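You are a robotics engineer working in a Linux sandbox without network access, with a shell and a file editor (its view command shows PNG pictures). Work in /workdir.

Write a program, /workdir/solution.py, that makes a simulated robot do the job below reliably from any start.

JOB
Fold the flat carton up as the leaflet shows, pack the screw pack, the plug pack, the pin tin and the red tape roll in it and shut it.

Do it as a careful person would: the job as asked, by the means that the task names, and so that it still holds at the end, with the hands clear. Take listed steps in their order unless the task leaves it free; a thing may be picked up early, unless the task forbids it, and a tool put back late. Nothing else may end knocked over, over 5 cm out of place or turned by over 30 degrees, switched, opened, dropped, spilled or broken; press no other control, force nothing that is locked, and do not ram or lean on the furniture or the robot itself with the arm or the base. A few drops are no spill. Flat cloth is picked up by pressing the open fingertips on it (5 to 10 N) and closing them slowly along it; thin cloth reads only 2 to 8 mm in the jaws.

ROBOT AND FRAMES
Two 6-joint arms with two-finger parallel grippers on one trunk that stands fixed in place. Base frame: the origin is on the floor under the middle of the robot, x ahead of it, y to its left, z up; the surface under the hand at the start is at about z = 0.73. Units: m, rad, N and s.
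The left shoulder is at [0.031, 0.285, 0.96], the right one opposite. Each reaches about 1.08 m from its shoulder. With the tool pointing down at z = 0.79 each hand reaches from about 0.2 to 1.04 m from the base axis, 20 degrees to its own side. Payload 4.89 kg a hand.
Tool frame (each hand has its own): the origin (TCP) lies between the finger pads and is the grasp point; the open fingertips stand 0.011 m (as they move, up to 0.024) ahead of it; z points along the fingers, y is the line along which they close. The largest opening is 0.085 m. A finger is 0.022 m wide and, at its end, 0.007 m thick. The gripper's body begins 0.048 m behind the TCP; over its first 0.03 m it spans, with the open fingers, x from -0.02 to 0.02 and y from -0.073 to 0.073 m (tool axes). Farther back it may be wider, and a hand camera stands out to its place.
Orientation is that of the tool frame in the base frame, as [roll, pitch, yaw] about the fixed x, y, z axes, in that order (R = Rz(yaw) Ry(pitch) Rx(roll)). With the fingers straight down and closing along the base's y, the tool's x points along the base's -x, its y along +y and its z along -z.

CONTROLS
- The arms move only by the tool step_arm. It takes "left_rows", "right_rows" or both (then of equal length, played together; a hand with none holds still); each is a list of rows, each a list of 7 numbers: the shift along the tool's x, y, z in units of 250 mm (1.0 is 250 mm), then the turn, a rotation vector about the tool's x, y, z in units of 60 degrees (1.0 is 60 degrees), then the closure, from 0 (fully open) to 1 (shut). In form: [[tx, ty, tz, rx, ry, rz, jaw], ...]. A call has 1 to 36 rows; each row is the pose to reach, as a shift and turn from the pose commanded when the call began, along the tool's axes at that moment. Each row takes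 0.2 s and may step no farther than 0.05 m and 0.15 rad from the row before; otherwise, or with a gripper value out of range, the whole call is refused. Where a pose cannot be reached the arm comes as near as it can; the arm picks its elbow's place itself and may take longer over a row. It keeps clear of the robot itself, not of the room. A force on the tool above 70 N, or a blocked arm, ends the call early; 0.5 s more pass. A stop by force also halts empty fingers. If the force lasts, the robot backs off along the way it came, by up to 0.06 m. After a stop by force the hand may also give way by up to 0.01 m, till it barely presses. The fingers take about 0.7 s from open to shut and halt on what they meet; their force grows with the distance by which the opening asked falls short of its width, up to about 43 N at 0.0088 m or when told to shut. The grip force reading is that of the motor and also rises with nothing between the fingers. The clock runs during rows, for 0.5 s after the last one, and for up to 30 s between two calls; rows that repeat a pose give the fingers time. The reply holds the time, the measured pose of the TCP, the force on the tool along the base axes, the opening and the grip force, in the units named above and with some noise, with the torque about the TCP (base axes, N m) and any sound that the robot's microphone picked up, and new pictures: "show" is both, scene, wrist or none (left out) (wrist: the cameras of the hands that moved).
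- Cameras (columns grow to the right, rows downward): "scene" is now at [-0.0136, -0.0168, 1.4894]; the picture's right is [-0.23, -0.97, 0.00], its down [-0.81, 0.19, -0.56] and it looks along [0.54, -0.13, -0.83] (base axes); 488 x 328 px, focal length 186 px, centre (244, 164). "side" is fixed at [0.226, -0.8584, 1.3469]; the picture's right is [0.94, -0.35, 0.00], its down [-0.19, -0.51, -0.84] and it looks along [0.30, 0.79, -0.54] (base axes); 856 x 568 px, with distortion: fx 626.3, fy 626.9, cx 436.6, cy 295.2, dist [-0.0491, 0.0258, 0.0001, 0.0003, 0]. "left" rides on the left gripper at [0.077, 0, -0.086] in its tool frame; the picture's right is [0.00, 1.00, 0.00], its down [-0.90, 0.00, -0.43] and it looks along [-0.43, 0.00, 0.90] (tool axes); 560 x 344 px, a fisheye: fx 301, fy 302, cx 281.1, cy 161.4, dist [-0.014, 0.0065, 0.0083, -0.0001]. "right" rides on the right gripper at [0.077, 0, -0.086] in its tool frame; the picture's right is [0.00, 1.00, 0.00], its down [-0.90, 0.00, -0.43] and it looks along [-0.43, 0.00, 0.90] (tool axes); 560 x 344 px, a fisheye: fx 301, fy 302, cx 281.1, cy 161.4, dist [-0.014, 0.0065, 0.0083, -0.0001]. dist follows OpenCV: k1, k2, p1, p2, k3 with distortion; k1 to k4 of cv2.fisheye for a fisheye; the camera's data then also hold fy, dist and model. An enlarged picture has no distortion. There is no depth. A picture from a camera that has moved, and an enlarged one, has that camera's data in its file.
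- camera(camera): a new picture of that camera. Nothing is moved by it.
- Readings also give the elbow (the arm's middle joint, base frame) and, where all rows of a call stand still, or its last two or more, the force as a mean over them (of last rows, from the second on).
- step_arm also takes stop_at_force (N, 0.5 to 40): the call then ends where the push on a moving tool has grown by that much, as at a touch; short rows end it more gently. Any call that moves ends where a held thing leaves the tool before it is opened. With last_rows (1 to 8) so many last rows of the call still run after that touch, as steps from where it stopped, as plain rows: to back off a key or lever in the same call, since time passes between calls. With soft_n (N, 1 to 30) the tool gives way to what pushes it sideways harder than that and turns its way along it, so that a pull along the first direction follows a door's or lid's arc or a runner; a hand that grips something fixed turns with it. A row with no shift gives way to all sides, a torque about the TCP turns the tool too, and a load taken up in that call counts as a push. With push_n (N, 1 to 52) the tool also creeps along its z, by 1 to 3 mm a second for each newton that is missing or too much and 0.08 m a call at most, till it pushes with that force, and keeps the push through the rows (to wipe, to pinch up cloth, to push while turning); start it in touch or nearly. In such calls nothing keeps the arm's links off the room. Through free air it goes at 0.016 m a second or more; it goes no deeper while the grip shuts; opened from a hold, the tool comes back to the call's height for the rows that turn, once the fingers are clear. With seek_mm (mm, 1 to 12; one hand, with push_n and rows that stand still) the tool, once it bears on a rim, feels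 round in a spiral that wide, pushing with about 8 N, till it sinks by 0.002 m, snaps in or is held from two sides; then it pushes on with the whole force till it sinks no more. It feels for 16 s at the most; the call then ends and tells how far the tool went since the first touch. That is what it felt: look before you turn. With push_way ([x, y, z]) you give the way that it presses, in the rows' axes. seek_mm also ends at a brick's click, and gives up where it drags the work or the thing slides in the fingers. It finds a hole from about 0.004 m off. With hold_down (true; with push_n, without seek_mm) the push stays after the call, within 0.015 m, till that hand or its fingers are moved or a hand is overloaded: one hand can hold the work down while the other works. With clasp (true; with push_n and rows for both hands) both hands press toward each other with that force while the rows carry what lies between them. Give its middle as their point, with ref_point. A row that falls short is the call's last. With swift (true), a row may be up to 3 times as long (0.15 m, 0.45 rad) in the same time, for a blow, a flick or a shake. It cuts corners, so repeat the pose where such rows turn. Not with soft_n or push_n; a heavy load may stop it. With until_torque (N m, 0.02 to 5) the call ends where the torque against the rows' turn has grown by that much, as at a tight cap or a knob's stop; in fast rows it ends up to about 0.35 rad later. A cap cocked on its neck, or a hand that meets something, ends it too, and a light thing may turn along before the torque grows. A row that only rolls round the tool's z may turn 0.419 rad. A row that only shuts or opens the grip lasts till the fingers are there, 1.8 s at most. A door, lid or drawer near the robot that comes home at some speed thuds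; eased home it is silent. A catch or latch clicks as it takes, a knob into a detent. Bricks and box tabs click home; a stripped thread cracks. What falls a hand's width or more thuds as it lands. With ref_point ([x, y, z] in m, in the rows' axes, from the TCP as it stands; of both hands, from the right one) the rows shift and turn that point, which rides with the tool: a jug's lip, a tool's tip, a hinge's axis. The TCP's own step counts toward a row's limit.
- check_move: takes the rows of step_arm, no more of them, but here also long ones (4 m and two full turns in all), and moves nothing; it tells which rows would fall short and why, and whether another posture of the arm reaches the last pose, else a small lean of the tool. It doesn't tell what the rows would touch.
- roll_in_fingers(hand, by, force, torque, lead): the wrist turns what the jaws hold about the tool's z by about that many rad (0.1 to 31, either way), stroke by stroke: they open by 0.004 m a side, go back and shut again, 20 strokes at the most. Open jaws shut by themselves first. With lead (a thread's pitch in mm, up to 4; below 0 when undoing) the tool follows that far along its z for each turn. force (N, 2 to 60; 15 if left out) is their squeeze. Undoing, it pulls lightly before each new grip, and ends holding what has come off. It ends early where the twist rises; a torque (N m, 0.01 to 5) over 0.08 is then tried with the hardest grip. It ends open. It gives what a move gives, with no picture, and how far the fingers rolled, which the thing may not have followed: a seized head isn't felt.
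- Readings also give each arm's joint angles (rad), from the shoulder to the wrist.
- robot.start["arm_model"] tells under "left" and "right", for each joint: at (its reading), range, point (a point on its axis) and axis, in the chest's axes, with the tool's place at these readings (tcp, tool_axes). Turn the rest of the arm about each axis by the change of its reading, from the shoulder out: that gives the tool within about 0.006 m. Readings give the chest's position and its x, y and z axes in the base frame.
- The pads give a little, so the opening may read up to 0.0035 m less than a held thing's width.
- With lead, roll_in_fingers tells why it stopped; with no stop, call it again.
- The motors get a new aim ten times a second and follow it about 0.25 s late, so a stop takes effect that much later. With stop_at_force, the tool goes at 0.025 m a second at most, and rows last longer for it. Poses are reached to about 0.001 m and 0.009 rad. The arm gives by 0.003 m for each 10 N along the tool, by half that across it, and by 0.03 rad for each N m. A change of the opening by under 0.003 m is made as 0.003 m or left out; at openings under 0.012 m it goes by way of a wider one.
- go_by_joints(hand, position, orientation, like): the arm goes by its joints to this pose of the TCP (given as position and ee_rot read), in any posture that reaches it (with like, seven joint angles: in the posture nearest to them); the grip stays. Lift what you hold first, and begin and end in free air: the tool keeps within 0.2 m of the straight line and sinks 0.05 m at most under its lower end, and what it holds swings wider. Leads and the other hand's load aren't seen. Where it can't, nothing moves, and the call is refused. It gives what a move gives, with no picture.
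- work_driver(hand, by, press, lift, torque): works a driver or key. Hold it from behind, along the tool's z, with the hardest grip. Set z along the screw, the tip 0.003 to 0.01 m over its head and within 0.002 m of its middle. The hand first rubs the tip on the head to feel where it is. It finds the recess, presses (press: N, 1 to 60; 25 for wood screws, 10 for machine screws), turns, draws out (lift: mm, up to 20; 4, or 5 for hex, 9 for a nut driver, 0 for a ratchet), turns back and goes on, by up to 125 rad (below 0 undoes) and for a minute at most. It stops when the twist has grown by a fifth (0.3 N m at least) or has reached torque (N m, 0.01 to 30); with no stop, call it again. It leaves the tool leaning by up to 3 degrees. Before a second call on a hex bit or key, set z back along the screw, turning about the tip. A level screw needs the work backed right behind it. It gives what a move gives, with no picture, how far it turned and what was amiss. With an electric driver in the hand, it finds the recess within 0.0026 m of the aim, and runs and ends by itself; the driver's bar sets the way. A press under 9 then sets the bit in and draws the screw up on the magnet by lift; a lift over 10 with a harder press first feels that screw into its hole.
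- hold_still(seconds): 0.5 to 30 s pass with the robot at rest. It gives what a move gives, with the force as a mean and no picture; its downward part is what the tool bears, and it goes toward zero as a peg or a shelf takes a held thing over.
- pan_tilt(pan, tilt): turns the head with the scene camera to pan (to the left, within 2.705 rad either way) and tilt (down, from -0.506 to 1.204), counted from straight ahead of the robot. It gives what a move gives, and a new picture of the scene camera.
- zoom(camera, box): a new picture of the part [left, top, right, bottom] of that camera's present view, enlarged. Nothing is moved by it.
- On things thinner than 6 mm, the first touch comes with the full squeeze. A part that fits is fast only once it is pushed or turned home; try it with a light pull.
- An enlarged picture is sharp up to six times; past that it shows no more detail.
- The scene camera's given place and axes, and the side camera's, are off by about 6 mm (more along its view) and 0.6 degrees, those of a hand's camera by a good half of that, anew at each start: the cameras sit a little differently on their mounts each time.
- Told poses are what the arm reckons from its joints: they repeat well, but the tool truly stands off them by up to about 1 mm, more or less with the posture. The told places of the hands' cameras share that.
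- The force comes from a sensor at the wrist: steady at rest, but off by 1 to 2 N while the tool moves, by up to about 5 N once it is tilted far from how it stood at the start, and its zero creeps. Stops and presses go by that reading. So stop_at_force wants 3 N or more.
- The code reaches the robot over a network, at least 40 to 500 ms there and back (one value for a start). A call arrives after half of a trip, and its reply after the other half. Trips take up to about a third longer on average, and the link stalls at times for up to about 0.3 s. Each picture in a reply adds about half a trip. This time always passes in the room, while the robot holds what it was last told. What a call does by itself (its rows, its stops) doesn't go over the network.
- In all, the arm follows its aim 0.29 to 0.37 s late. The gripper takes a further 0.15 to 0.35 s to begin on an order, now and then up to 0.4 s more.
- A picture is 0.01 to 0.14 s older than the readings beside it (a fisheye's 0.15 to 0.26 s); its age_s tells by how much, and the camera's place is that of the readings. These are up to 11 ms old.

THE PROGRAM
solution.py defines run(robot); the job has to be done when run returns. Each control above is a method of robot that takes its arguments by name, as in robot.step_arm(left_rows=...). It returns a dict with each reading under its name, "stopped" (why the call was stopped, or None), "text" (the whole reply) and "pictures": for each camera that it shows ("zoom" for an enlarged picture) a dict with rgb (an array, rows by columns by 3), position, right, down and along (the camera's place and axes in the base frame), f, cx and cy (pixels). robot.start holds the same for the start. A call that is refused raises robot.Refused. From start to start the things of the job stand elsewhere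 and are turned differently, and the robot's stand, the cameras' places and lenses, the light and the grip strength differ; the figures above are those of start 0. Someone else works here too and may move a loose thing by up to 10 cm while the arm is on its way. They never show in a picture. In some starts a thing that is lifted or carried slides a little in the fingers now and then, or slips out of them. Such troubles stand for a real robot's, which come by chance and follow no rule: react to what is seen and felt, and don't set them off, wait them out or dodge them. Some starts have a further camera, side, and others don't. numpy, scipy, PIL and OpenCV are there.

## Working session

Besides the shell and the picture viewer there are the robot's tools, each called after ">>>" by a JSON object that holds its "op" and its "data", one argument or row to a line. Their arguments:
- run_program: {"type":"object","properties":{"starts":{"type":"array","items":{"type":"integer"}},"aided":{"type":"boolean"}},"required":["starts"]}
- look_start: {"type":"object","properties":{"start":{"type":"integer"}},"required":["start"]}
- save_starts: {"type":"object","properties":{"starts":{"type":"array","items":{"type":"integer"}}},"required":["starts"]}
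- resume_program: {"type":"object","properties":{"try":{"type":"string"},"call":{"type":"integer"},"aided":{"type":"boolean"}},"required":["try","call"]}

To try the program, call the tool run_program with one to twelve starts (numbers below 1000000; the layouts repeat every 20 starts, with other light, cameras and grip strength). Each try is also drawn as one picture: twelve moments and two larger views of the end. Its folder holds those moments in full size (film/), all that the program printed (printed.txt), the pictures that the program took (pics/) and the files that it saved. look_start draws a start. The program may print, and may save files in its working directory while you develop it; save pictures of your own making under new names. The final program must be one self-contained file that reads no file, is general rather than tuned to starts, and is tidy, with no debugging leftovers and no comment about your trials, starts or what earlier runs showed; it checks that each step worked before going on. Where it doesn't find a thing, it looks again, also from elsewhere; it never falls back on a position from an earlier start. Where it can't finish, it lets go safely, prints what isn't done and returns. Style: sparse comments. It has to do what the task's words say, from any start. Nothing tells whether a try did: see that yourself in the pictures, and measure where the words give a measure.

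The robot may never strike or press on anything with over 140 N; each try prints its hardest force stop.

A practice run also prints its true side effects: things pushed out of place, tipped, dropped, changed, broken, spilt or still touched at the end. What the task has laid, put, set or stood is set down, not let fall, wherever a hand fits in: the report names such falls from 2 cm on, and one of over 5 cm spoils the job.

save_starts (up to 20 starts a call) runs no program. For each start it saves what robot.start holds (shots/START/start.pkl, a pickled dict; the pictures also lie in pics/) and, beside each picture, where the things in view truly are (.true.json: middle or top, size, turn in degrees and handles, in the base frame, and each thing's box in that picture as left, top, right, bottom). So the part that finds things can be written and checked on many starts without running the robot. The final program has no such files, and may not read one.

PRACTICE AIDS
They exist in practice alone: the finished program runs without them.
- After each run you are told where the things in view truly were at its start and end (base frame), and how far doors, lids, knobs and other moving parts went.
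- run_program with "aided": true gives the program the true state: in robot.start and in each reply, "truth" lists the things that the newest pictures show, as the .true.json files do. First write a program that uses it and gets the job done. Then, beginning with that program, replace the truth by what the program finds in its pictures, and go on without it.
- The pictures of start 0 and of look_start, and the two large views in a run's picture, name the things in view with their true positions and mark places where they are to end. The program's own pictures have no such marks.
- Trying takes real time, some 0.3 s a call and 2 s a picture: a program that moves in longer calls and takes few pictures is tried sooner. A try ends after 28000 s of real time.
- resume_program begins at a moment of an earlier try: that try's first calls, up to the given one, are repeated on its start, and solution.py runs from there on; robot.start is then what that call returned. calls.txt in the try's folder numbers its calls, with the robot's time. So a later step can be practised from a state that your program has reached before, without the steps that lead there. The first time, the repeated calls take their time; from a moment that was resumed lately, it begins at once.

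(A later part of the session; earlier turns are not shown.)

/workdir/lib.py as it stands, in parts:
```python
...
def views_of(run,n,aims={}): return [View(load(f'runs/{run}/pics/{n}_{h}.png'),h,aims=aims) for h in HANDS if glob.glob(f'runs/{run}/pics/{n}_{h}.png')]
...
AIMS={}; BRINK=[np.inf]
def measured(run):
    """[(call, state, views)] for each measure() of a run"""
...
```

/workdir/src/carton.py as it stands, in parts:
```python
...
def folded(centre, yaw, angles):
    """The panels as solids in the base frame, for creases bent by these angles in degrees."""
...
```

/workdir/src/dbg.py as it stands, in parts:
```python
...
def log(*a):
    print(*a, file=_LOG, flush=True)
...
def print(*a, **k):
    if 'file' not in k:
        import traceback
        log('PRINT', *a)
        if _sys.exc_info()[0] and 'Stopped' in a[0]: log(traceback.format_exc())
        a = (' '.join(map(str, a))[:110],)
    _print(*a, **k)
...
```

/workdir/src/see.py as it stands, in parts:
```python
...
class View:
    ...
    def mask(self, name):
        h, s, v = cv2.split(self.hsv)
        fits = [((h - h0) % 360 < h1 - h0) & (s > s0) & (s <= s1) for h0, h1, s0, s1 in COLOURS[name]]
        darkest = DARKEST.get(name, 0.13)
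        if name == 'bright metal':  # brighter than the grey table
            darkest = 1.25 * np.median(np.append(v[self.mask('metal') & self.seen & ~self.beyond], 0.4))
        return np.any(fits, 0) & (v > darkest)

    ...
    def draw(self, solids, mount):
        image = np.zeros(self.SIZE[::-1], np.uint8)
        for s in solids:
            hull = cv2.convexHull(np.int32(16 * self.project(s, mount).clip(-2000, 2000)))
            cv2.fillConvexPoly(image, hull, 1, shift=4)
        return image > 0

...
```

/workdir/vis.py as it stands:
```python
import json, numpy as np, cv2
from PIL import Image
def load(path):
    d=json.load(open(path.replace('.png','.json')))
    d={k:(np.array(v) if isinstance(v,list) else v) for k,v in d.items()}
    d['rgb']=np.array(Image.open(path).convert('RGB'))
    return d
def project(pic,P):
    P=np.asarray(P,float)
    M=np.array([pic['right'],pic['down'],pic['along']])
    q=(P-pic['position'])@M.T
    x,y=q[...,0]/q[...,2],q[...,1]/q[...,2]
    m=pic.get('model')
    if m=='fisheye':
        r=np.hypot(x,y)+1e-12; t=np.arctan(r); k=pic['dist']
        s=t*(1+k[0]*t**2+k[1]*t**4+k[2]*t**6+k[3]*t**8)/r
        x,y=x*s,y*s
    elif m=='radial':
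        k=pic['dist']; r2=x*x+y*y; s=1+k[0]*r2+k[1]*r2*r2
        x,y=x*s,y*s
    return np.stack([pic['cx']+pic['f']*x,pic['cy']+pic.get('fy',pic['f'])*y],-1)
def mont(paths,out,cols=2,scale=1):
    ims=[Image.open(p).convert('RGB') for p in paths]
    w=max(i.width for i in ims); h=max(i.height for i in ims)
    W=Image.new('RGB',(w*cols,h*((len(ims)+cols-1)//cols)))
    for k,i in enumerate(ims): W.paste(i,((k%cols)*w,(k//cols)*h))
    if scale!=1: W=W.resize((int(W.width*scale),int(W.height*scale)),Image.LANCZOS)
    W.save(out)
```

```bash
cd /workdir; cat src/dbg.py; cat t5.py; cat t9.py; cat b.sh; cat res.py; grep -n -B2 SURVEY runs/066_start124/log.txt | tail -22 | cut -c1-220
```

```text
# ---- practice only ----
import sys as _sys, time as _time, pickle as _pickle, base64 as _b64
_LOG = open('log.txt', 'w')
TRUTH = {}
SNAP = set()
NCALL = [0]
def log(*a):
    print(*a, file=_LOG, flush=True)
def short(k):
    return ''.join(w[0] for w in k[0].split()) + '+-'[k[1] < 0] if isinstance(k, tuple) else k[:2]
def tname(k):
    if isinstance(k, tuple):
        return ('right ' if k[1] > 0 else 'left ') + ('lid wing' if k[0] == 'wing' else k[0])
    return {'front': 'front wall', 'top': 'wall top', 'inner': 'inner wall', 'back': 'back wall', 'lid': 'lid', 'flap': 'lid flap', 'bottom': '-'}[k]
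def take_truth(r):
    for t in r.get('truth') or []:
        TRUTH[t['name'].replace('flat carton ', '')] = t
def truth_line(J):
    t = TRUTH.get('flat carton')
    if not t: return ''
    d = (np.array(t['centre']) - J.c) @ J.C * 1000
    s = f"true-est=({d[0]:.1f},{d[1]:.1f},{(t['yaw'] - np.degrees(J.yaw) + 180) % 360 - 180:.1f})" + (f" tilt{t['tilt']}" if t['tilt'] else '')
    return s + ' ' + ' '.join(f"{short(k)}={TRUTH[tname(k)]['now']:.0f}" for k in PANELS if k[0] != 'tab' and abs(TRUTH.get(tname(k), {}).get('now', 0)) > 1.5)
def debug(J, robot):
    A = J.A
    take_truth(robot.start)
    cam = 'side' if 'side' in robot.start['pictures'] else 'scene'
    for name in ('step_arm', 'hold_still', 'zoom', 'camera'):
        def wrap(f):
            def g(**kw):
                NCALL[0] += 1
                r = f(**kw); take_truth(r); return r
            return g
        setattr(robot, name, wrap(getattr(robot, name)))
    pic = robot.start['pictures'][cam]
    def snap():
        q = (J.c + J.C @ vec(0, 0.04, 0.05) - pic['position']) @ np.column_stack([pic['right'], pic['down'], pic['along']])
        u, v, w = pic['cx'] + pic['f'] * q[0] / q[2], pic['cy'] + pic['f'] * q[1] / q[2], pic['f'] * 0.24 / q[2]
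        H, W = pic['rgb'].shape[:2]
        robot.zoom(camera=getattr(J, 'cam', cam), box=[int(max(u - w, 0)), int(max(v - .8 * w, 0)), int(min(u + w, W)), int(min(v + .8 * w, H))])
        log(f'      snap #{NCALL[0]}', truth_line(J))
    J.snap = snap
    play, depth = A.play, [0]
    def logged(paths, *args, **kw):
        f, names = _sys._getframe(1), []
        while f and f.f_code.co_name != 'run':
            if f.f_code.co_name not in ('go', 'play', 'logged', '<lambda>', 'w', 'wm'): names.append(f'{f.f_code.co_name}:{f.f_lineno}')
            f = f.f_back
        want = {h: p[-1] for h, p in paths.items()}
        n = max(len(p) for p in paths.values())
        clear = min(apart(*[paths[h][min(i, len(paths[h]) - 1)] if h in paths else A.aim[h] for h in HANDS]) for i in range(n))
        why = play(paths, *args, **kw)
        s = f"#{NCALL[0]} t={A.last['time']:.0f} {'<'.join(names[:2])}"
        for h in paths:
            q = A.pose(h)
            s += f" | {'F' if h == J.front else 'B'} tip={np.round(J.local(q.tip()) * 1000, 1).tolist()} F={np.round(J.push(h)).astype(int).tolist()} gap={q.gap * 1000:.1f}"
            e, a = np.linalg.norm(q.p - want[h].p) * 1000, np.degrees(np.linalg.norm(rotvec(q.R.T @ want[h].R)))
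            if e > 2 or a > 1.5: s += f' ERR={e:.0f}mm,{a:.0f}d'
        for h in HANDS:
            if h not in paths and np.linalg.norm(J.push(h)) > 4: s += f" oF={np.round(J.push(h)).astype(int).tolist()}"
        if clear < 0.02: s += f' CLEAR={clear * 1000:.0f}'
        keys = ('time', 'left', 'right', 'chest', 'head', 'truth', 'picture')
        more = [l[:150] for l in A.last['text'].splitlines() if l.strip() and not l.startswith(keys)]
        more += [l[:200] for l in A.last['text'].splitlines() if 'out of reach' in l]
        log(s, *(['STOP ' + why[:60]] if why else more))
        if SNAP & {n.split(':')[0] for n in names[:1]}: snap()
        return why
    A.play = logged
    measure = J.measure
    def wm(*a):
        c0, y0 = J.c.copy(), J.yaw
        out = measure(*a)
        d = J.local(c0) * -1000
        log(f"   SURVEY moved=({d[0]:.1f},{d[1]:.1f},{np.degrees(J.yaw - y0):.1f}) share={out[0]:.2f}", ' '.join(f'{short(k)}={v:.0f}' for k, v in J.angles.items() if k not in J.firm), '||', truth_line(J))
        save(J)
        return out
    J.measure = wm
    find = J.find_item
    def wf(name):
        m, R = find(name); h = J.packer; t = TRUTH.get(name)
        log('   ITEM', name, h, np.round(m, 3), f'tilt {np.degrees(np.arccos(R[2, 2])):.0f} share {SHARE[0]:.2f}', t and (np.round((t['centre'] - m) * 1000, 1), t['tilt']))
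        return m, R
    J.find_item = wf
    gf = J.grasp_for
    def wg(*a):
        q, span, room = gf(*a); log(f'   GRASP room={room * 1000:.0f} yaw={np.degrees(np.arctan2(q.R[1, 0], -q.R[0, 0])):.0f} gap={q.gap * 1000:.0f}'); return q, span, room
    J.grasp_for = wg
SHARE = [0]
_fit = fit
def fit(*a, **k):
    r = _fit(*a, **k); SHARE[0] = r[2]; return r
STATES = {}
def save(J):
    STATES[NCALL[0]] = {k: __import__('copy').deepcopy(v) for k, v in J.__dict__.items() if k != 'A' and not callable(v)}, {h: (q.p, q.R, q.gap) for h, q in J.A.aim.items()}, J.A.camera
    _pickle.dump(STATES, open('states.pkl', 'wb'))
def restore(J, blob, n):
    d, aims, J.A.camera = _pickle.loads(_b64.b64decode(blob))
    J.__dict__.update(d); J.A.aim = {h: Pose(*a) for h, a in aims.items()}; NCALL[0] = n
def balls(q):
    w = q.gap / 2
    b = [(0, s * (w + 0.004), z, 0.012) for s in (1, -1) for z in (0.005, -0.015)] + [(0, s * (0.02 + 0.7 * w), -0.055, 0.022) for s in (1, -1)]
    b += [(0, 0, z, 0.042) for z in (-0.1, -0.14, -0.18, -0.22)] + [(0, 0, -0.26, 0.06), (0.077, 0, -0.095, 0.025)]
    b = np.array(b); return b[:, :3] @ q.R.T + q.p, b[:, 3]
def apart(a, b):
    (p, r), (q, s) = balls(a), balls(b)
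    return (np.linalg.norm(p[:, None] - q[None], axis=2) - r[:, None] - s[None]).min()
_init = Job.__init__
def _new(self, robot):
    _init(self, robot); debug(self, robot); JOB.append(self)
JOB = []
Job.__init__ = _new
_print = print
def print(*a, **k):
    if 'file' not in k:
        import traceback
        log('PRINT', *a)
        if _sys.exc_info()[0] and 'Stopped' in a[0]: log(traceback.format_exc())
        a = (' '.join(map(str, a))[:110],)
    _print(*a, **k)
_run = run
def run(robot):
    _run(robot); J = JOB[0]
    log('END', truth_line(J), items_line(J))
def items_line(J):
    return ' '.join(f"{n[:4]}={np.round(J.local(np.array(TRUTH[n]['centre'])) * 1000).astype(int).tolist()},{TRUTH[n]['tilt']}" for n in ITEMS if n in TRUTH)
from lib import *
import sys
run=sys.argv[1]; M,pic=measured(run); ims=[]
for c in map(int,sys.argv[2:]):
    st=M[max(k for k in M if k<=c)][0]
    for v in views_of(run,'%03d'%pic[c],AIMS.get(c,{})):
        ims.append(overlay(v,folded(st['c'],st['yaw'],st['angles']),st['mounts'][v.hand])[20:500,60:740])
if len(ims)%2: ims.append(ims[0]*0)
cv2.imwrite('pics/m.png',np.vstack([np.hstack(ims[i:i+2]) for i in range(0,len(ims),2)])[:,:,::-1])
from lib import *
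import sys
ims=[]
for a in sys.argv[1:]:
    run,c=a.split(':'); M,pic=measured(run); st=M[max(k for k in M if k<=int(c))][0]
    for v in views_of(run,'%03d'%pic[int(c)],AIMS.get(int(c),{})):
        vt=v.votes(v.draw(folded(st['c'],st['yaw'],st['angles']),st['mounts'][v.hand]))
        im=v.rgb*255*0.6; im[vt>0]+=(100,0,100); ims.append(np.uint8(im)[20:500,60:740])
        print(np.round(v.hsv[60:75,300:500].reshape(-1,3).mean(0),2))
if len(ims)%2: ims.append(ims[0]*0)
cv2.imwrite('pics/m.png',cv2.resize(np.vstack([np.hstack(ims[i:i+2]) for i in range(0,len(ims),2)])[:,:,::-1],None,fx=.7,fy=.7))
#!/bin/bash
cd /workdir
if [ "$1" = final ]; then cat src/base.py src/see.py src/carton.py src/items.py src/job.py src/pack.py src/main.py > solution.py
else cat src/base.py src/see.py src/carton.py src/items.py src/job.py src/pack.py src/main.py src/dbg.py exp.py > solution.py; fi
python3 -m py_compile solution.py && python3 -m pyflakes solution.py 2>/dev/null | head
"""res.py RUN CALL  < body   -> exp.py that resumes at the state saved at this (logged) call; prints the call number to resume from"""
import sys,pickle,base64,re
from lib import measured
run,c=sys.argv[1],int(sys.argv[2])
S=pickle.load(open(f'runs/{run}/states.pkl','rb')); M,pic=measured(run)
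import os,json,cv2
cam='side' if os.path.exists(f'runs/{run}/pics/000_side.png') else 'scene'
from vis import load
p=load(f'runs/{run}/pics/000_{cam}.png'); side={k:(list(map(float,p[k])) if k in('position','right','down','along') else float(p[k])) for k in ('position','right','down','along','f','cx','cy')}|{'rgb':p['rgb'].shape}
body=''.join('    '+l for l in sys.stdin.read().splitlines(True))
open('exp.py','w').write(f"BLOB = {base64.b64encode(pickle.dumps(S[c]))!r}\ndef run(robot):\n    P = robot.start['pictures']; one = next(iter(P.values()))\n    for h in HANDS: P.setdefault(h, one)\n    P['side'] = {side!r}; P['side']['rgb'] = np.zeros(P['side']['rgb'])\n    J = Job(robot); restore(J, BLOB, {c}); J.cam = {cam!r}\n    F, B = J.front, J.back; far, near = J.sides\n{body}\n    log('END', truth_line(J), items_line(J))\n")
t=re.search(rf'#{c} t=(\d+)',open(f'runs/{run}/log.txt').read()).group(1)
print('t',t,'pic',pic.get(c)); print([l[:70] for l in open(f'runs/{run}/calls.txt') if re.match(rf'\s*({c-1}|{c}|{c+1})\b',l)])
--
154-#150 t=388 fold_wing:922<attempt:1233 | F tip=[-68.2, 122.6, 177.0] F=[-1, 1, 0] gap=0.0
155-#151 t=392 look:583<look_over:604 | F tip=[0.1, 62.4, 201.0] F=[-1, 1, -1] gap=85.0
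156:   SURVEY moved=(0.2,0.0,0.1) share=0.82 w-=101 be+=84 be-=85 ba=42 li=3 || true-est=(0.3,-0.2,-0.1) fr=89 to=92 in=87 ba=42 li=3 s+=90 fe+=90 be+=93 s-=90 fe-=90 be-=94 w-=100
--
159-#155 t=415 fold_wing:922<attempt:1233 | F tip=[68.0, 122.8, 175.9] F=[-1, 1, 0] gap=0.0
160-#156 t=419 look:583<look_over:604 | F tip=[-0.2, 61.9, 200.3] F=[-1, 1, -1] gap=85.0
161:   SURVEY moved=(-0.6,-0.3,-0.1) share=0.65 w+=33 w-=100 be+=84 be-=85 ba=41 li=3 || true-est=(1.0,0.1,-0.1) fr=89 to=92 in=87 ba=42 li=3 s+=90 fe+=90 be+=93 w+=99 s-=90 fe-=90 be-=94 w-=100
--
164-#160 t=442 fold_wing:922<attempt:1233 | F tip=[69.0, 122.6, 176.4] F=[-1, 2, -1] gap=0.0
165-#161 t=446 look:583<look_over:604 | F tip=[0.1, 62.2, 200.1] F=[-1, 1, -1] gap=85.0
166:   SURVEY moved=(0.1,0.2,0.0) share=0.66 w+=33 w-=100 be+=84 be-=85 ba=42 li=2 || true-est=(0.9,-0.1,-0.1) fr=89 to=92 in=87 ba=42 li=3 s+=90 fe+=90 be+=93 w+=101 s-=90 fe-=90 be-=94 w-=100
--
169-#165 t=470 fold_wing:922<attempt:1233 | F tip=[68.0, 122.6, 176.8] F=[-1, 2, 0] gap=0.0
170-#166 t=474 look:583<look_over:604 | F tip=[0.6, 62.6, 200.3] F=[0, 1, -1] gap=85.0
171:   SURVEY moved=(0.3,-0.1,0.1) share=0.65 w+=33 w-=100 be+=84 be-=85 ba=42 li=2 || true-est=(0.6,-0.0,-0.1) fr=89 to=92 in=87 ba=42 li=3 s+=90 fe+=90 be+=93 w+=101 s-=90 fe-=90 be-=94 w-=100
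172-#167 t=476 look:583<look_over:604 | F tip=[-0.4, 61.5, 200.8] F=[-1, 1, -1] gap=85.0
173:   SURVEY moved=(0.0,-0.1,0.0) share=0.66 w+=33 w-=100 be+=84 be-=85 ba=42 li=2 || true-est=(0.6,0.1,-0.1) fr=89 to=92 in=87 ba=42 li=3 s+=90 fe+=90 be+=93 w+=101 s-=90 fe-=90 be-=94 w-=100
--
176-#171 t=500 fold_wing:922<attempt:1233 | F tip=[68.3, 123.4, 176.8] F=[-1, 2, 0] gap=0.0
177-#172 t=504 look:583<look_over:604 | F tip=[-0.1, 62.2, 200.5] F=[-1, 2, -1] gap=85.0
178:   SURVEY moved=(-0.3,0.2,-0.0) share=0.66 w+=36 w-=100 be+=84 be-=85 ba=42 li=2 || true-est=(0.9,-0.1,-0.1) fr=89 to=92 in=87 ba=42 li=3 s+=90 fe+=90 be+=93 w+=102 s-=90 fe-=90 be-=94 w-=100
```

```bash
cd /workdir; python3 t5.py 066_start124 151 156; cp pics/m.png pics/m1.png; python3 t9.py 066_start124:151 066_start124:156; cat lib.py
```

```text
[20.47  0.3   0.23]
[20.31  0.32  0.22]
import json, numpy as np, cv2, time
from vis import load, mont
from lay import truths
for _f in ('base','see','carton','items'): exec(open(f'/workdir/src/{_f}.py').read())
def true_pose(T):
    P={'flat carton':(0,0),'lid flap':(0,297),'inner wall':(0,-160),'lid':(0,204),'front wall':(0,-104),'back wall':(0,104.5),'wall top':(0,-132.5)}
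    a=np.array([T[k]['centre'][:2] for k in P if k in T]); v=np.array([P[k][1] for k in P if k in T])/1000
    d=np.polyfit(v,a,1)[0]; yaw=np.arctan2(d[1],d[0])-np.pi/2
    return np.array(T['flat carton']['centre'][:2]), yaw
def overlay(view,solids,mount,col=(255,0,255)):
    im=(view.rgb*255).astype(np.uint8).copy()
    e,s,at,n=view.outline(solids,mount)
    for p in at: cv2.circle(im,tuple(np.int32(p*16)),10,col,-1,cv2.LINE_AA,4)
    return im
import pickle, glob
def surveys(run):
    """[(call, state, views)]"""
    S=pickle.load(open(f'runs/{run}/states.pkl','rb')); out=[]
    nums=sorted({f.split('/')[-1][:3] for h in HANDS for f in glob.glob(f'runs/{run}/pics/*_{h}.png')})[4:]
    return S,nums
def views_of(run,n,aims={}): return [View(load(f'runs/{run}/pics/{n}_{h}.png'),h,aims=aims) for h in HANDS if glob.glob(f'runs/{run}/pics/{n}_{h}.png')]
_View=View
def View(pic,h,gap=0.085,aims={}):
    axes=np.column_stack([[0,1,0],unit(vec(-0.902,0,-0.4315)),unit(vec(-0.4315,0,0.902))])
    R=np.column_stack([pic['right'],pic['down'],pic['along']])@axes.T
    return _View(pic,h,{h:Pose(pic['position']-R@vec(.077,0,-.086),R,gap)}|{k:Pose(*a) for k,a in aims.items()},BRINK[0])
AIMS={}; BRINK=[np.inf]
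def measured(run):
    """[(call, state, views)] for each measure() of a run"""
    S=pickle.load(open(f'runs/{run}/states.pkl','rb'))
    nums=sorted({int(f.split('/')[-1][:3]) for h in HANDS for f in glob.glob(f'runs/{run}/pics/*_{h}.png')})
    L=open(f'runs/{run}/log.txt').read().splitlines()
    looks=[int(l.split()[0][1:]) for l in L if l.startswith('#') and ' look:' in l]
    pic=dict(zip(looks,nums[1:]))
    BRINK[0]=np.inf; BRINK[0]=find_flat(views_of(run,'%03d'%pic[1]),{h:np.zeros(6) for h in HANDS},0.743)[2]-0.14 if 1 in pic else S[min(S)][0]['mat_x']-0.14
    AIMS.update({c:S[c][1] for c in S})
    return {c:(S[c][0],'%03d'%pic[c]) for c in S if c in pic}, pic
```

View /workdir/pics/m1.png

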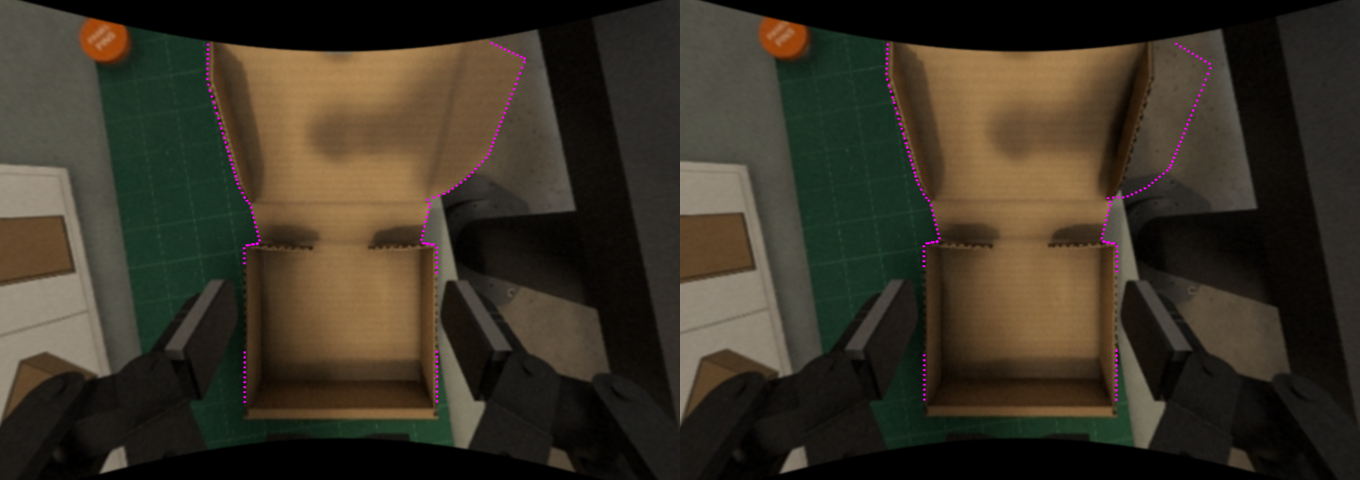

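View /workdir/pics/m.png

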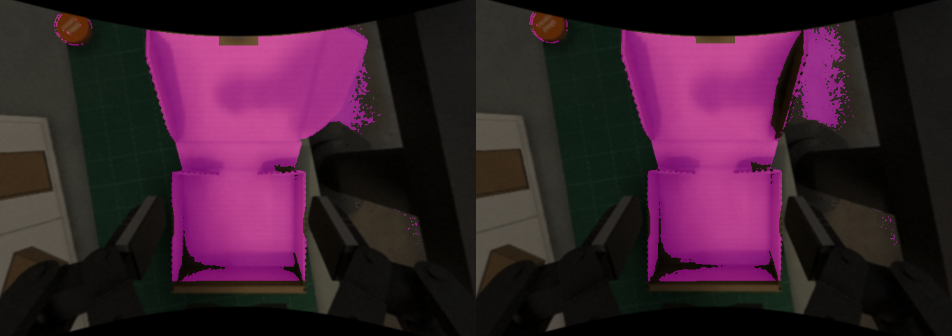

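```bash
cd /workdir; ls runs | tail -75 | tr '\n' ' '; ls shots | wc -l; cat > t15.py <<'E'
from lib import *
import sys,re
# floor versus card in the wing-check pictures
ims=[]
for run in sys.argv[1:]:
    try: M,pic=measured(run)
    except Exception as e: continue
    L=open(f'runs/{run}/log.txt').read().splitlines()
    idx=[i for i,l in enumerate(L) if 'fold_wing' in l]
    if not idx: continue
    c=[int(l.split()[0][1:]) for l in L[idx[-1]:] if ' look:' in l][0]
    if c not in M: continue
    st=M[c][0]
    v=views_of(run,'%03d'%pic[c],AIMS.get(c,{}))[0]
    ang=dict(st['angles']); ang['wing',1]=ang['wing',-1]=100
    sil=v.draw(folded(st['c'],st['yaw'],ang),st['mounts'][v.hand])
    out=(cv2.dilate(np.uint8(sil),np.ones((15,15),np.uint8))==0)&v.beyond&v.seen
    card=v.mask('card'); ref=np.percentile(v.hsv[...,2][card],85); lit=card&(v.hsv[...,2]>0.7*ref)
    f=out&card; 
    print(run,'lit',np.round(np.median(v.hsv[lit],0),2),'ref %.2f'%ref,'beyond',out.sum(),'masked',f.sum(),'left',(out&v.card).sum(), np.round(np.percentile(v.hsv[f],(50,95),axis=0),2).tolist() if f.sum()>200 else '')
    ims.append(cv2.resize(np.uint8(v.rgb*255)[20:500,60:740],None,fx=.33,fy=.33,interpolation=cv2.INTER_AREA))
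while len(ims)%7: ims.append(ims[0]*0)
cv2.imwrite('pics/m.png',np.vstack([np.hstack(ims[i:i+7]) for i in range(0,len(ims),7)])[:,:,::-1])
E
python3 t15.py $(ls runs | grep -E '^0(5|6)')
```

```text
034_start0 035_start0 036_start0 037_start0 038_start0 039_start1 039_start10 039_start13 039_start16 039_start18 039_start19 039_start2 039_start3 039_start4 039_start8 040_start0 040_start1 040_start2 041_start0 041_start1 042_start1 042_start2 042_start4 043_start4 043_start7 044_start10 044_start19 044_start8 044_start9 045_start10 046_start10 048_start10 049_start10 049_start19 049_start7 049_start8 050_start19 051_start11 051_start19 051_start3 051_start5 051_start6 051_start8 052_start5 053_start100 053_start112 053_start113 053_start114 053_start115 053_start116 053_start117 053_start118 054_start100 055_start100 055_start101 055_start102 055_start109 055_start113 055_start118 056_start102 057_start2 058_start102 059_start102 060_start102 061_start102 062_start102 063_start102 064_start102 065_start102 066_start121 066_start124 066_start127 066_start130 066_start131 066_start139 32
050_start19 lit [29.11  0.48  0.6 ] ref 0.65 beyond 15482 masked 14906 left 9719 [[29.25, 0.37, 0.28], [31.1, 0.69, 0.42]]
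051_start11 lit [31.9   0.46  0.5 ] ref 0.59 beyond 25485 masked 1084 left 357 [[31.36, 0.64, 0.22], [35.24, 0.76, 0.31]]
051_start19 lit [29.    0.47  0.66] ref 0.72 beyond 75379 masked 24769 left 17034 [[29.31, 0.36, 0.31], [31.17, 0.67, 0.45]]
051_start3 lit [33.65  0.52  0.58] ref 0.62 beyond 24909 masked 0 left 0 Traceback (most recent call last):
  File "/workdir/t15.py", line 11, in <module>
    c=[int(l.split()[0][1:]) for l in L[idx[-1]:] if ' look:' in l][0]
      ~~~~~~~~~~~~~~~~~~~~~~~~~~~~~~~~~~~~~~~~~~~~~~~~~~~~~~~~~~~~~^^^
IndexError: list index out of range
```

View /workdir/pics/m.png

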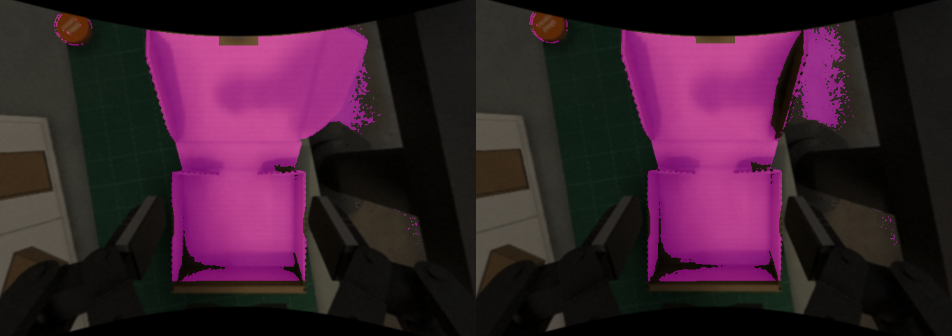

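```bash
cd /workdir; sed -i "s/    c=\[int(l.split()\[0\]\[1:\]) for l in L\[idx\[-1\]:\] if ' look:' in l\]\[0\]/    c=([int(l.split()[0][1:]) for l in L[idx[-1]:] if ' look:' in l]+[0])[0]/" t15.py; python3 t15.py $(ls runs | grep -E '^0(4[2-9]|5|6)')
```

```text
042_start1 lit [32.48  0.47  0.83] ref 0.87 beyond 93675 masked 20382 left 13608 [[33.05, 0.36, 0.42], [34.4, 0.66, 0.5]]
042_start2 lit [30.84  0.42  0.53] ref 0.56 beyond 51956 masked 3998 left 910 [[30.77, 0.65, 0.19], [33.47, 0.75, 0.28]]
042_start4 lit [35.38  0.44  0.75] ref 0.79 beyond 19210 masked 1354 left 1354 [[35.44, 0.41, 0.56], [36.2, 0.43, 0.58]]
043_start4 lit [35.3   0.44  0.72] ref 0.77 beyond 67769 masked 6673 left 17 [[33.69, 0.62, 0.21], [35.93, 0.71, 0.28]]
043_start7 lit [31.7   0.41  0.82] ref 0.88 beyond 25249 masked 16 left 0 
044_start10 lit [33.64  0.52  0.6 ] ref 0.66 beyond 29011 masked 0 left 0 
044_start8 lit [32.27  0.49  0.68] ref 0.72 beyond 39436 masked 2407 left 2406 [[34.11, 0.32, 0.39], [36.75, 0.34, 0.41]]
044_start9 lit [33.83  0.41  0.53] ref 0.63 beyond 43284 masked 998 left 53 [[34.12, 0.55, 0.22], [37.33, 0.64, 0.26]]
049_start10 lit [33.56  0.52  0.59] ref 0.64 beyond 27599 masked 0 left 0 
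049_start19 lit [29.03  0.47  0.62] ref 0.67 beyond 77193 masked 26680 left 19227 [[29.22, 0.36, 0.3], [31.03, 0.68, 0.43]]
049_start7 lit [31.73  0.42  0.82] ref 0.90 beyond 24909 masked 0 left 0 
049_start8 lit [32.3   0.49  0.68] ref 0.73 beyond 35569 masked 2643 left 2642 [[34.43, 0.32, 0.4], [37.03, 0.34, 0.42]]
050_start19 lit [29.11  0.48  0.6 ] ref 0.65 beyond 15482 masked 14906 left 9719 [[29.25, 0.37, 0.28], [31.1, 0.69, 0.42]]
051_start11 lit [31.9   0.46  0.5 ] ref 0.59 beyond 25485 masked 1084 left 357 [[31.36, 0.64, 0.22], [35.24, 0.76, 0.31]]
051_start19 lit [29.    0.47  0.66] ref 0.72 beyond 75379 masked 24769 left 17034 [[29.31, 0.36, 0.31], [31.17, 0.67, 0.45]]
051_start3 lit [33.65  0.52  0.58] ref 0.62 beyond 24909 masked 0 left 0 
051_start6 lit [31.14  0.45  0.59] ref 0.67 beyond 24213 masked 0 left 0 
051_start8 lit [32.29  0.5   0.6 ] ref 0.64 beyond 38136 masked 3015 left 3014 [[33.68, 0.33, 0.35], [37.37, 0.35, 0.37]]
052_start5 lit [27.13  0.52  0.6 ] ref 0.68 beyond 91428 masked 32950 left 30070 [[26.3, 0.36, 0.37], [27.65, 0.4, 0.51]]
053_start100 lit [36.46  0.39  0.69] ref 0.74 beyond 91153 masked 0 left 0 
053_start112 lit [33.77  0.36  0.51] ref 0.58 beyond 92075 masked 0 left 0 
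053_start113 lit [35.9   0.42  0.64] ref 0.70 beyond 92057 masked 80 left 0 
053_start114 lit [32.82  0.49  0.61] ref 0.68 beyond 91642 masked 14769 left 12934 [[34.69, 0.32, 0.38], [37.65, 0.37, 0.51]]
053_start115 lit [35.55  0.39  0.66] ref 0.72 beyond 92273 masked 292 left 0 [[38.26, 0.33, 0.15], [41.29, 0.37, 0.19]]
053_start116 lit [31.84  0.46  0.52] ref 0.59 beyond 83660 masked 173 left 36 
053_start117 lit [31.49  0.47  0.53] ref 0.62 beyond 91204 masked 39735 left 38679 [[31.64, 0.33, 0.49], [32.75, 0.35, 0.54]]
053_start118 lit [30.92  0.48  0.53] ref 0.59 beyond 91698 masked 876 left 647 [[31.6, 0.31, 0.42], [33.99, 0.35, 0.44]]
055_start100 lit [36.49  0.39  0.69] ref 0.74 beyond 91249 masked 0 left 0 
055_start101 lit [32.88  0.49  0.72] ref 0.78 beyond 93462 masked 42782 left 36024 [[33.92, 0.32, 0.5], [36.27, 0.35, 0.58]]
055_start102 lit [29.48  0.49  0.53] ref 0.58 beyond 88528 masked 23390 left 21712 [[30.15, 0.35, 0.39], [31.44, 0.37, 0.45]]
055_start109 lit [31.56  0.49  0.61] ref 0.71 beyond 94250 masked 37912 left 36834 [[32.63, 0.35, 0.51], [34.66, 0.38, 0.56]]
055_start113 lit [35.88  0.42  0.64] ref 0.70 beyond 91803 masked 82 left 4 
055_start118 lit [30.89  0.48  0.5 ] ref 0.56 beyond 92005 masked 901 left 733 [[31.73, 0.31, 0.39], [33.81, 0.34, 0.42]]
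066_start121 lit [34.82  0.44  0.78] ref 0.81 beyond 96787 masked 6623 left 5760 [[36.55, 0.31, 0.46], [39.39, 0.34, 0.51]]
066_start127 lit [33.15  0.43  0.76] ref 0.81 beyond 93332 masked 10189 left 8422 [[34.81, 0.31, 0.38], [35.92, 0.32, 0.58]]
066_start130 lit [32.76  0.5   0.5 ] ref 0.56 beyond 92105 masked 22702 left 22059 [[34.57, 0.36, 0.3], [36.1, 0.39, 0.43]]
066_start131 lit [30.87  0.46  0.51] ref 0.57 beyond 85820 masked 40225 left 28399 [[31.63, 0.33, 0.43], [35.46, 0.36, 0.5]]
066_start139 lit [35.73  0.39  0.63] ref 0.69 beyond 94742 masked 34 left 0 
```

View /workdir/pics/m.png

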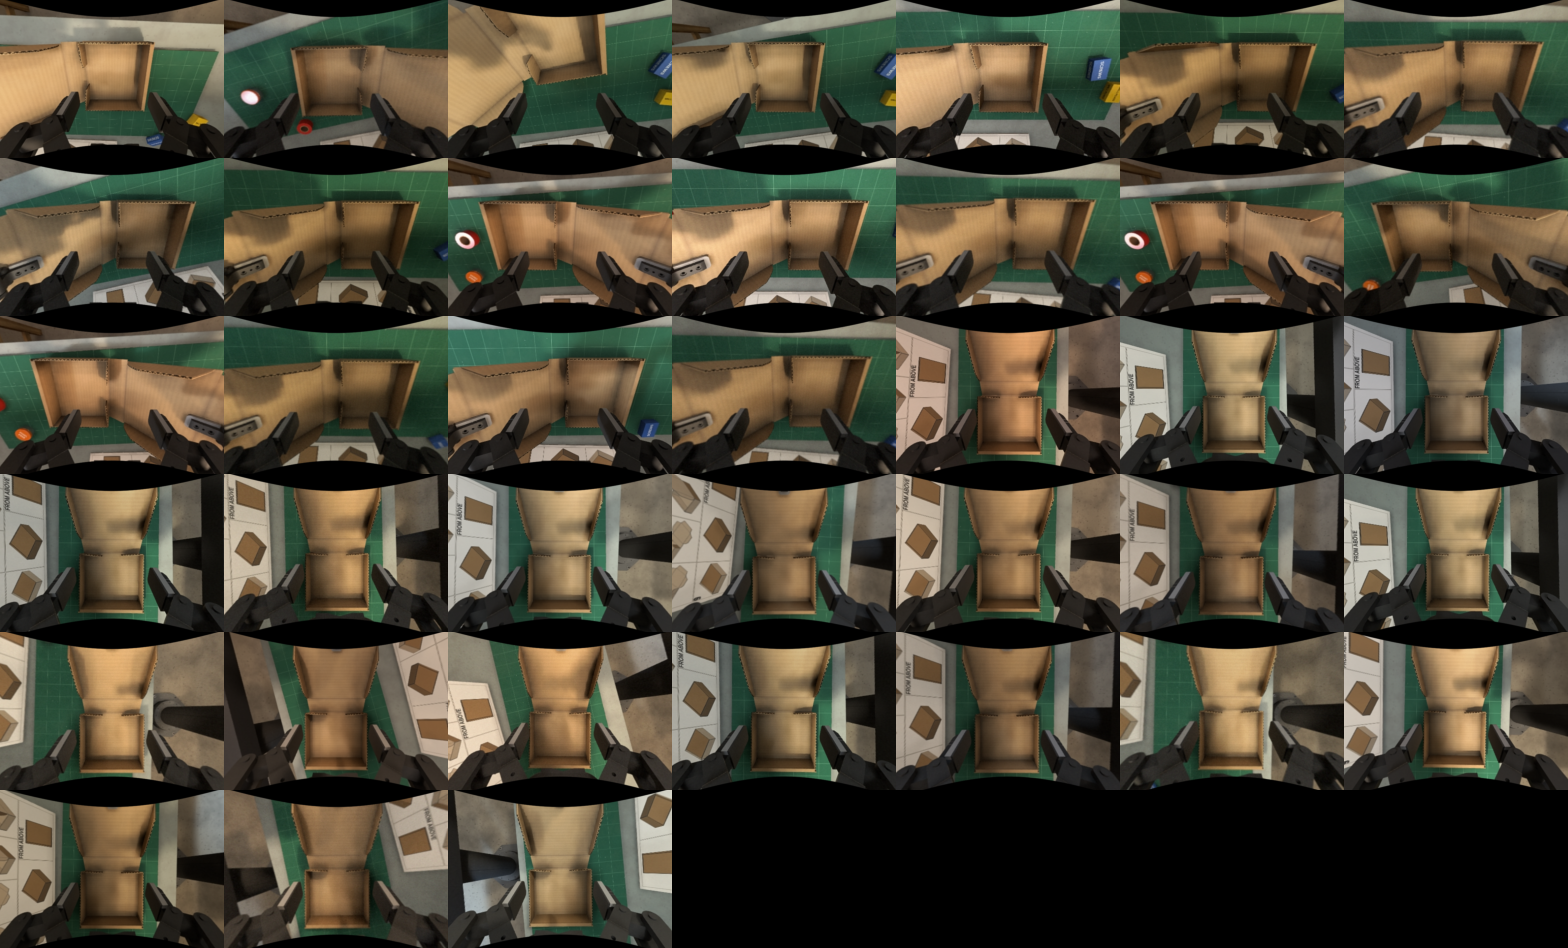

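```bash
cd /workdir; cat > t16.py <<'E'
from lib import *
import sys,re
K=(0.78,0.82,0.86,0.9)
for run in sys.argv[1:]:
    try: M,pic=measured(run)
    except Exception as e: continue
    lose,keep,worst=[],[],(0,0)
    for c in sorted(M)[::2]:
        st=M[c][0]
        for v in views_of(run,'%03d'%pic[c],AIMS.get(c,{})):
            sil=v.draw(folded(st['c'],st['yaw'],st['angles']),st['mounts'][v.hand])
            ins=(cv2.erode(np.uint8(sil),np.ones((7,7),np.uint8))>0)&v.beyond&v.seen&v.card
            out=(cv2.dilate(np.uint8(sil),np.ones((15,15),np.uint8))==0)&v.beyond&v.seen&v.card
            ok=v.mask('card')&~v.beyond&v.seen
            s=v.hsv[...,1]; ref=np.median(s[ok])
            if ins.sum()>500: lose.append([(s[ins]<k*ref).mean() for k in K])
            if out.sum()>500: keep.append([(s[out]>k*ref).mean() for k in K])
    f=lambda a: (len(a),np.round(np.mean(a,0),2).tolist(),np.round(np.max(a,0),2).tolist()) if a else ''
    print(run,'lose',f(lose),'keep',f(keep))
E
python3 t16.py 049_start19 051_start19 052_start5 053_start114 053_start117 055_start101 055_start102 055_start109 066_start1{21,24,27,30,31,39} 043_start4 051_start8
```

```text
049_start19 lose (13, [0.01, 0.08, 0.16, 0.3], [0.03, 0.38, 0.61, 0.71]) keep (15, [0.11, 0.11, 0.11, 0.1], [0.4, 0.39, 0.39, 0.39])
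051_start19 lose (11, [0.01, 0.07, 0.15, 0.29], [0.04, 0.49, 0.7, 0.79]) keep (14, [0.08, 0.08, 0.08, 0.07], [0.46, 0.45, 0.44, 0.43])
052_start5 lose (3, [0.0, 0.0, 0.01, 0.04], [0.0, 0.0, 0.02, 0.13]) keep (4, [0.09, 0.0, 0.0, 0.0], [0.15, 0.0, 0.0, 0.0])
053_start114 lose (2, [0.0, 0.0, 0.01, 0.09], [0.0, 0.0, 0.03, 0.18]) keep (2, [0.02, 0.0, 0.0, 0.0], [0.03, 0.0, 0.0, 0.0])
053_start117 lose (2, [0.0, 0.0, 0.01, 0.03], [0.0, 0.0, 0.01, 0.07]) keep (2, [0.0, 0.0, 0.0, 0.0], [0.0, 0.0, 0.0, 0.0])
055_start101 lose (14, [0.0, 0.0, 0.01, 0.03], [0.0, 0.01, 0.07, 0.16]) keep (14, [0.3, 0.28, 0.27, 0.26], [0.91, 0.87, 0.84, 0.81])
055_start102 lose (2, [0.0, 0.0, 0.0, 0.01], [0.0, 0.0, 0.0, 0.01]) keep (10, [0.11, 0.1, 0.09, 0.09], [0.62, 0.61, 0.59, 0.58])
055_start109 lose (10, [0.0, 0.0, 0.01, 0.03], [0.0, 0.01, 0.01, 0.08]) keep (7, [0.48, 0.46, 0.44, 0.43], [0.88, 0.84, 0.82, 0.79])
066_start121 lose (14, [0.0, 0.0, 0.01, 0.06], [0.0, 0.02, 0.06, 0.29]) keep (14, [0.2, 0.19, 0.19, 0.18], [0.8, 0.79, 0.78, 0.77])
066_start124 lose (10, [0.05, 0.05, 0.05, 0.06], [0.24, 0.24, 0.24, 0.25]) keep (8, [0.06, 0.06, 0.06, 0.06], [0.27, 0.26, 0.26, 0.25])
066_start127 lose (1, [0.0, 0.0, 0.03, 0.08], [0.0, 0.0, 0.03, 0.08]) keep (2, [0.0, 0.0, 0.0, 0.0], [0.0, 0.0, 0.0, 0.0])
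066_start130 lose (1, [0.0, 0.0, 0.0, 0.0], [0.0, 0.0, 0.0, 0.0]) keep (2, [0.03, 0.0, 0.0, 0.0], [0.04, 0.0, 0.0, 0.0])
066_start131 lose (1, [0.0, 0.0, 0.0, 0.02], [0.0, 0.0, 0.0, 0.02]) keep (11, [0.57, 0.55, 0.53, 0.52], [0.88, 0.86, 0.84, 0.82])
066_start139 lose (11, [0.0, 0.01, 0.03, 0.08], [0.03, 0.12, 0.26, 0.44]) keep (12, [0.74, 0.71, 0.69, 0.66], [1.0, 0.99, 0.97, 0.96])
043_start4 lose (18, [0.0, 0.01, 0.02, 0.06], [0.06, 0.1, 0.15, 0.27]) keep (8, [0.8, 0.78, 0.76, 0.74], [0.96, 0.95, 0.94, 0.93])
051_start8 lose (2, [0.0, 0.01, 0.06, 0.32], [0.0, 0.02, 0.11, 0.6]) keep (17, [0.0, 0.0, 0.0, 0.0], [0.01, 0.0, 0.0, 0.0])
```

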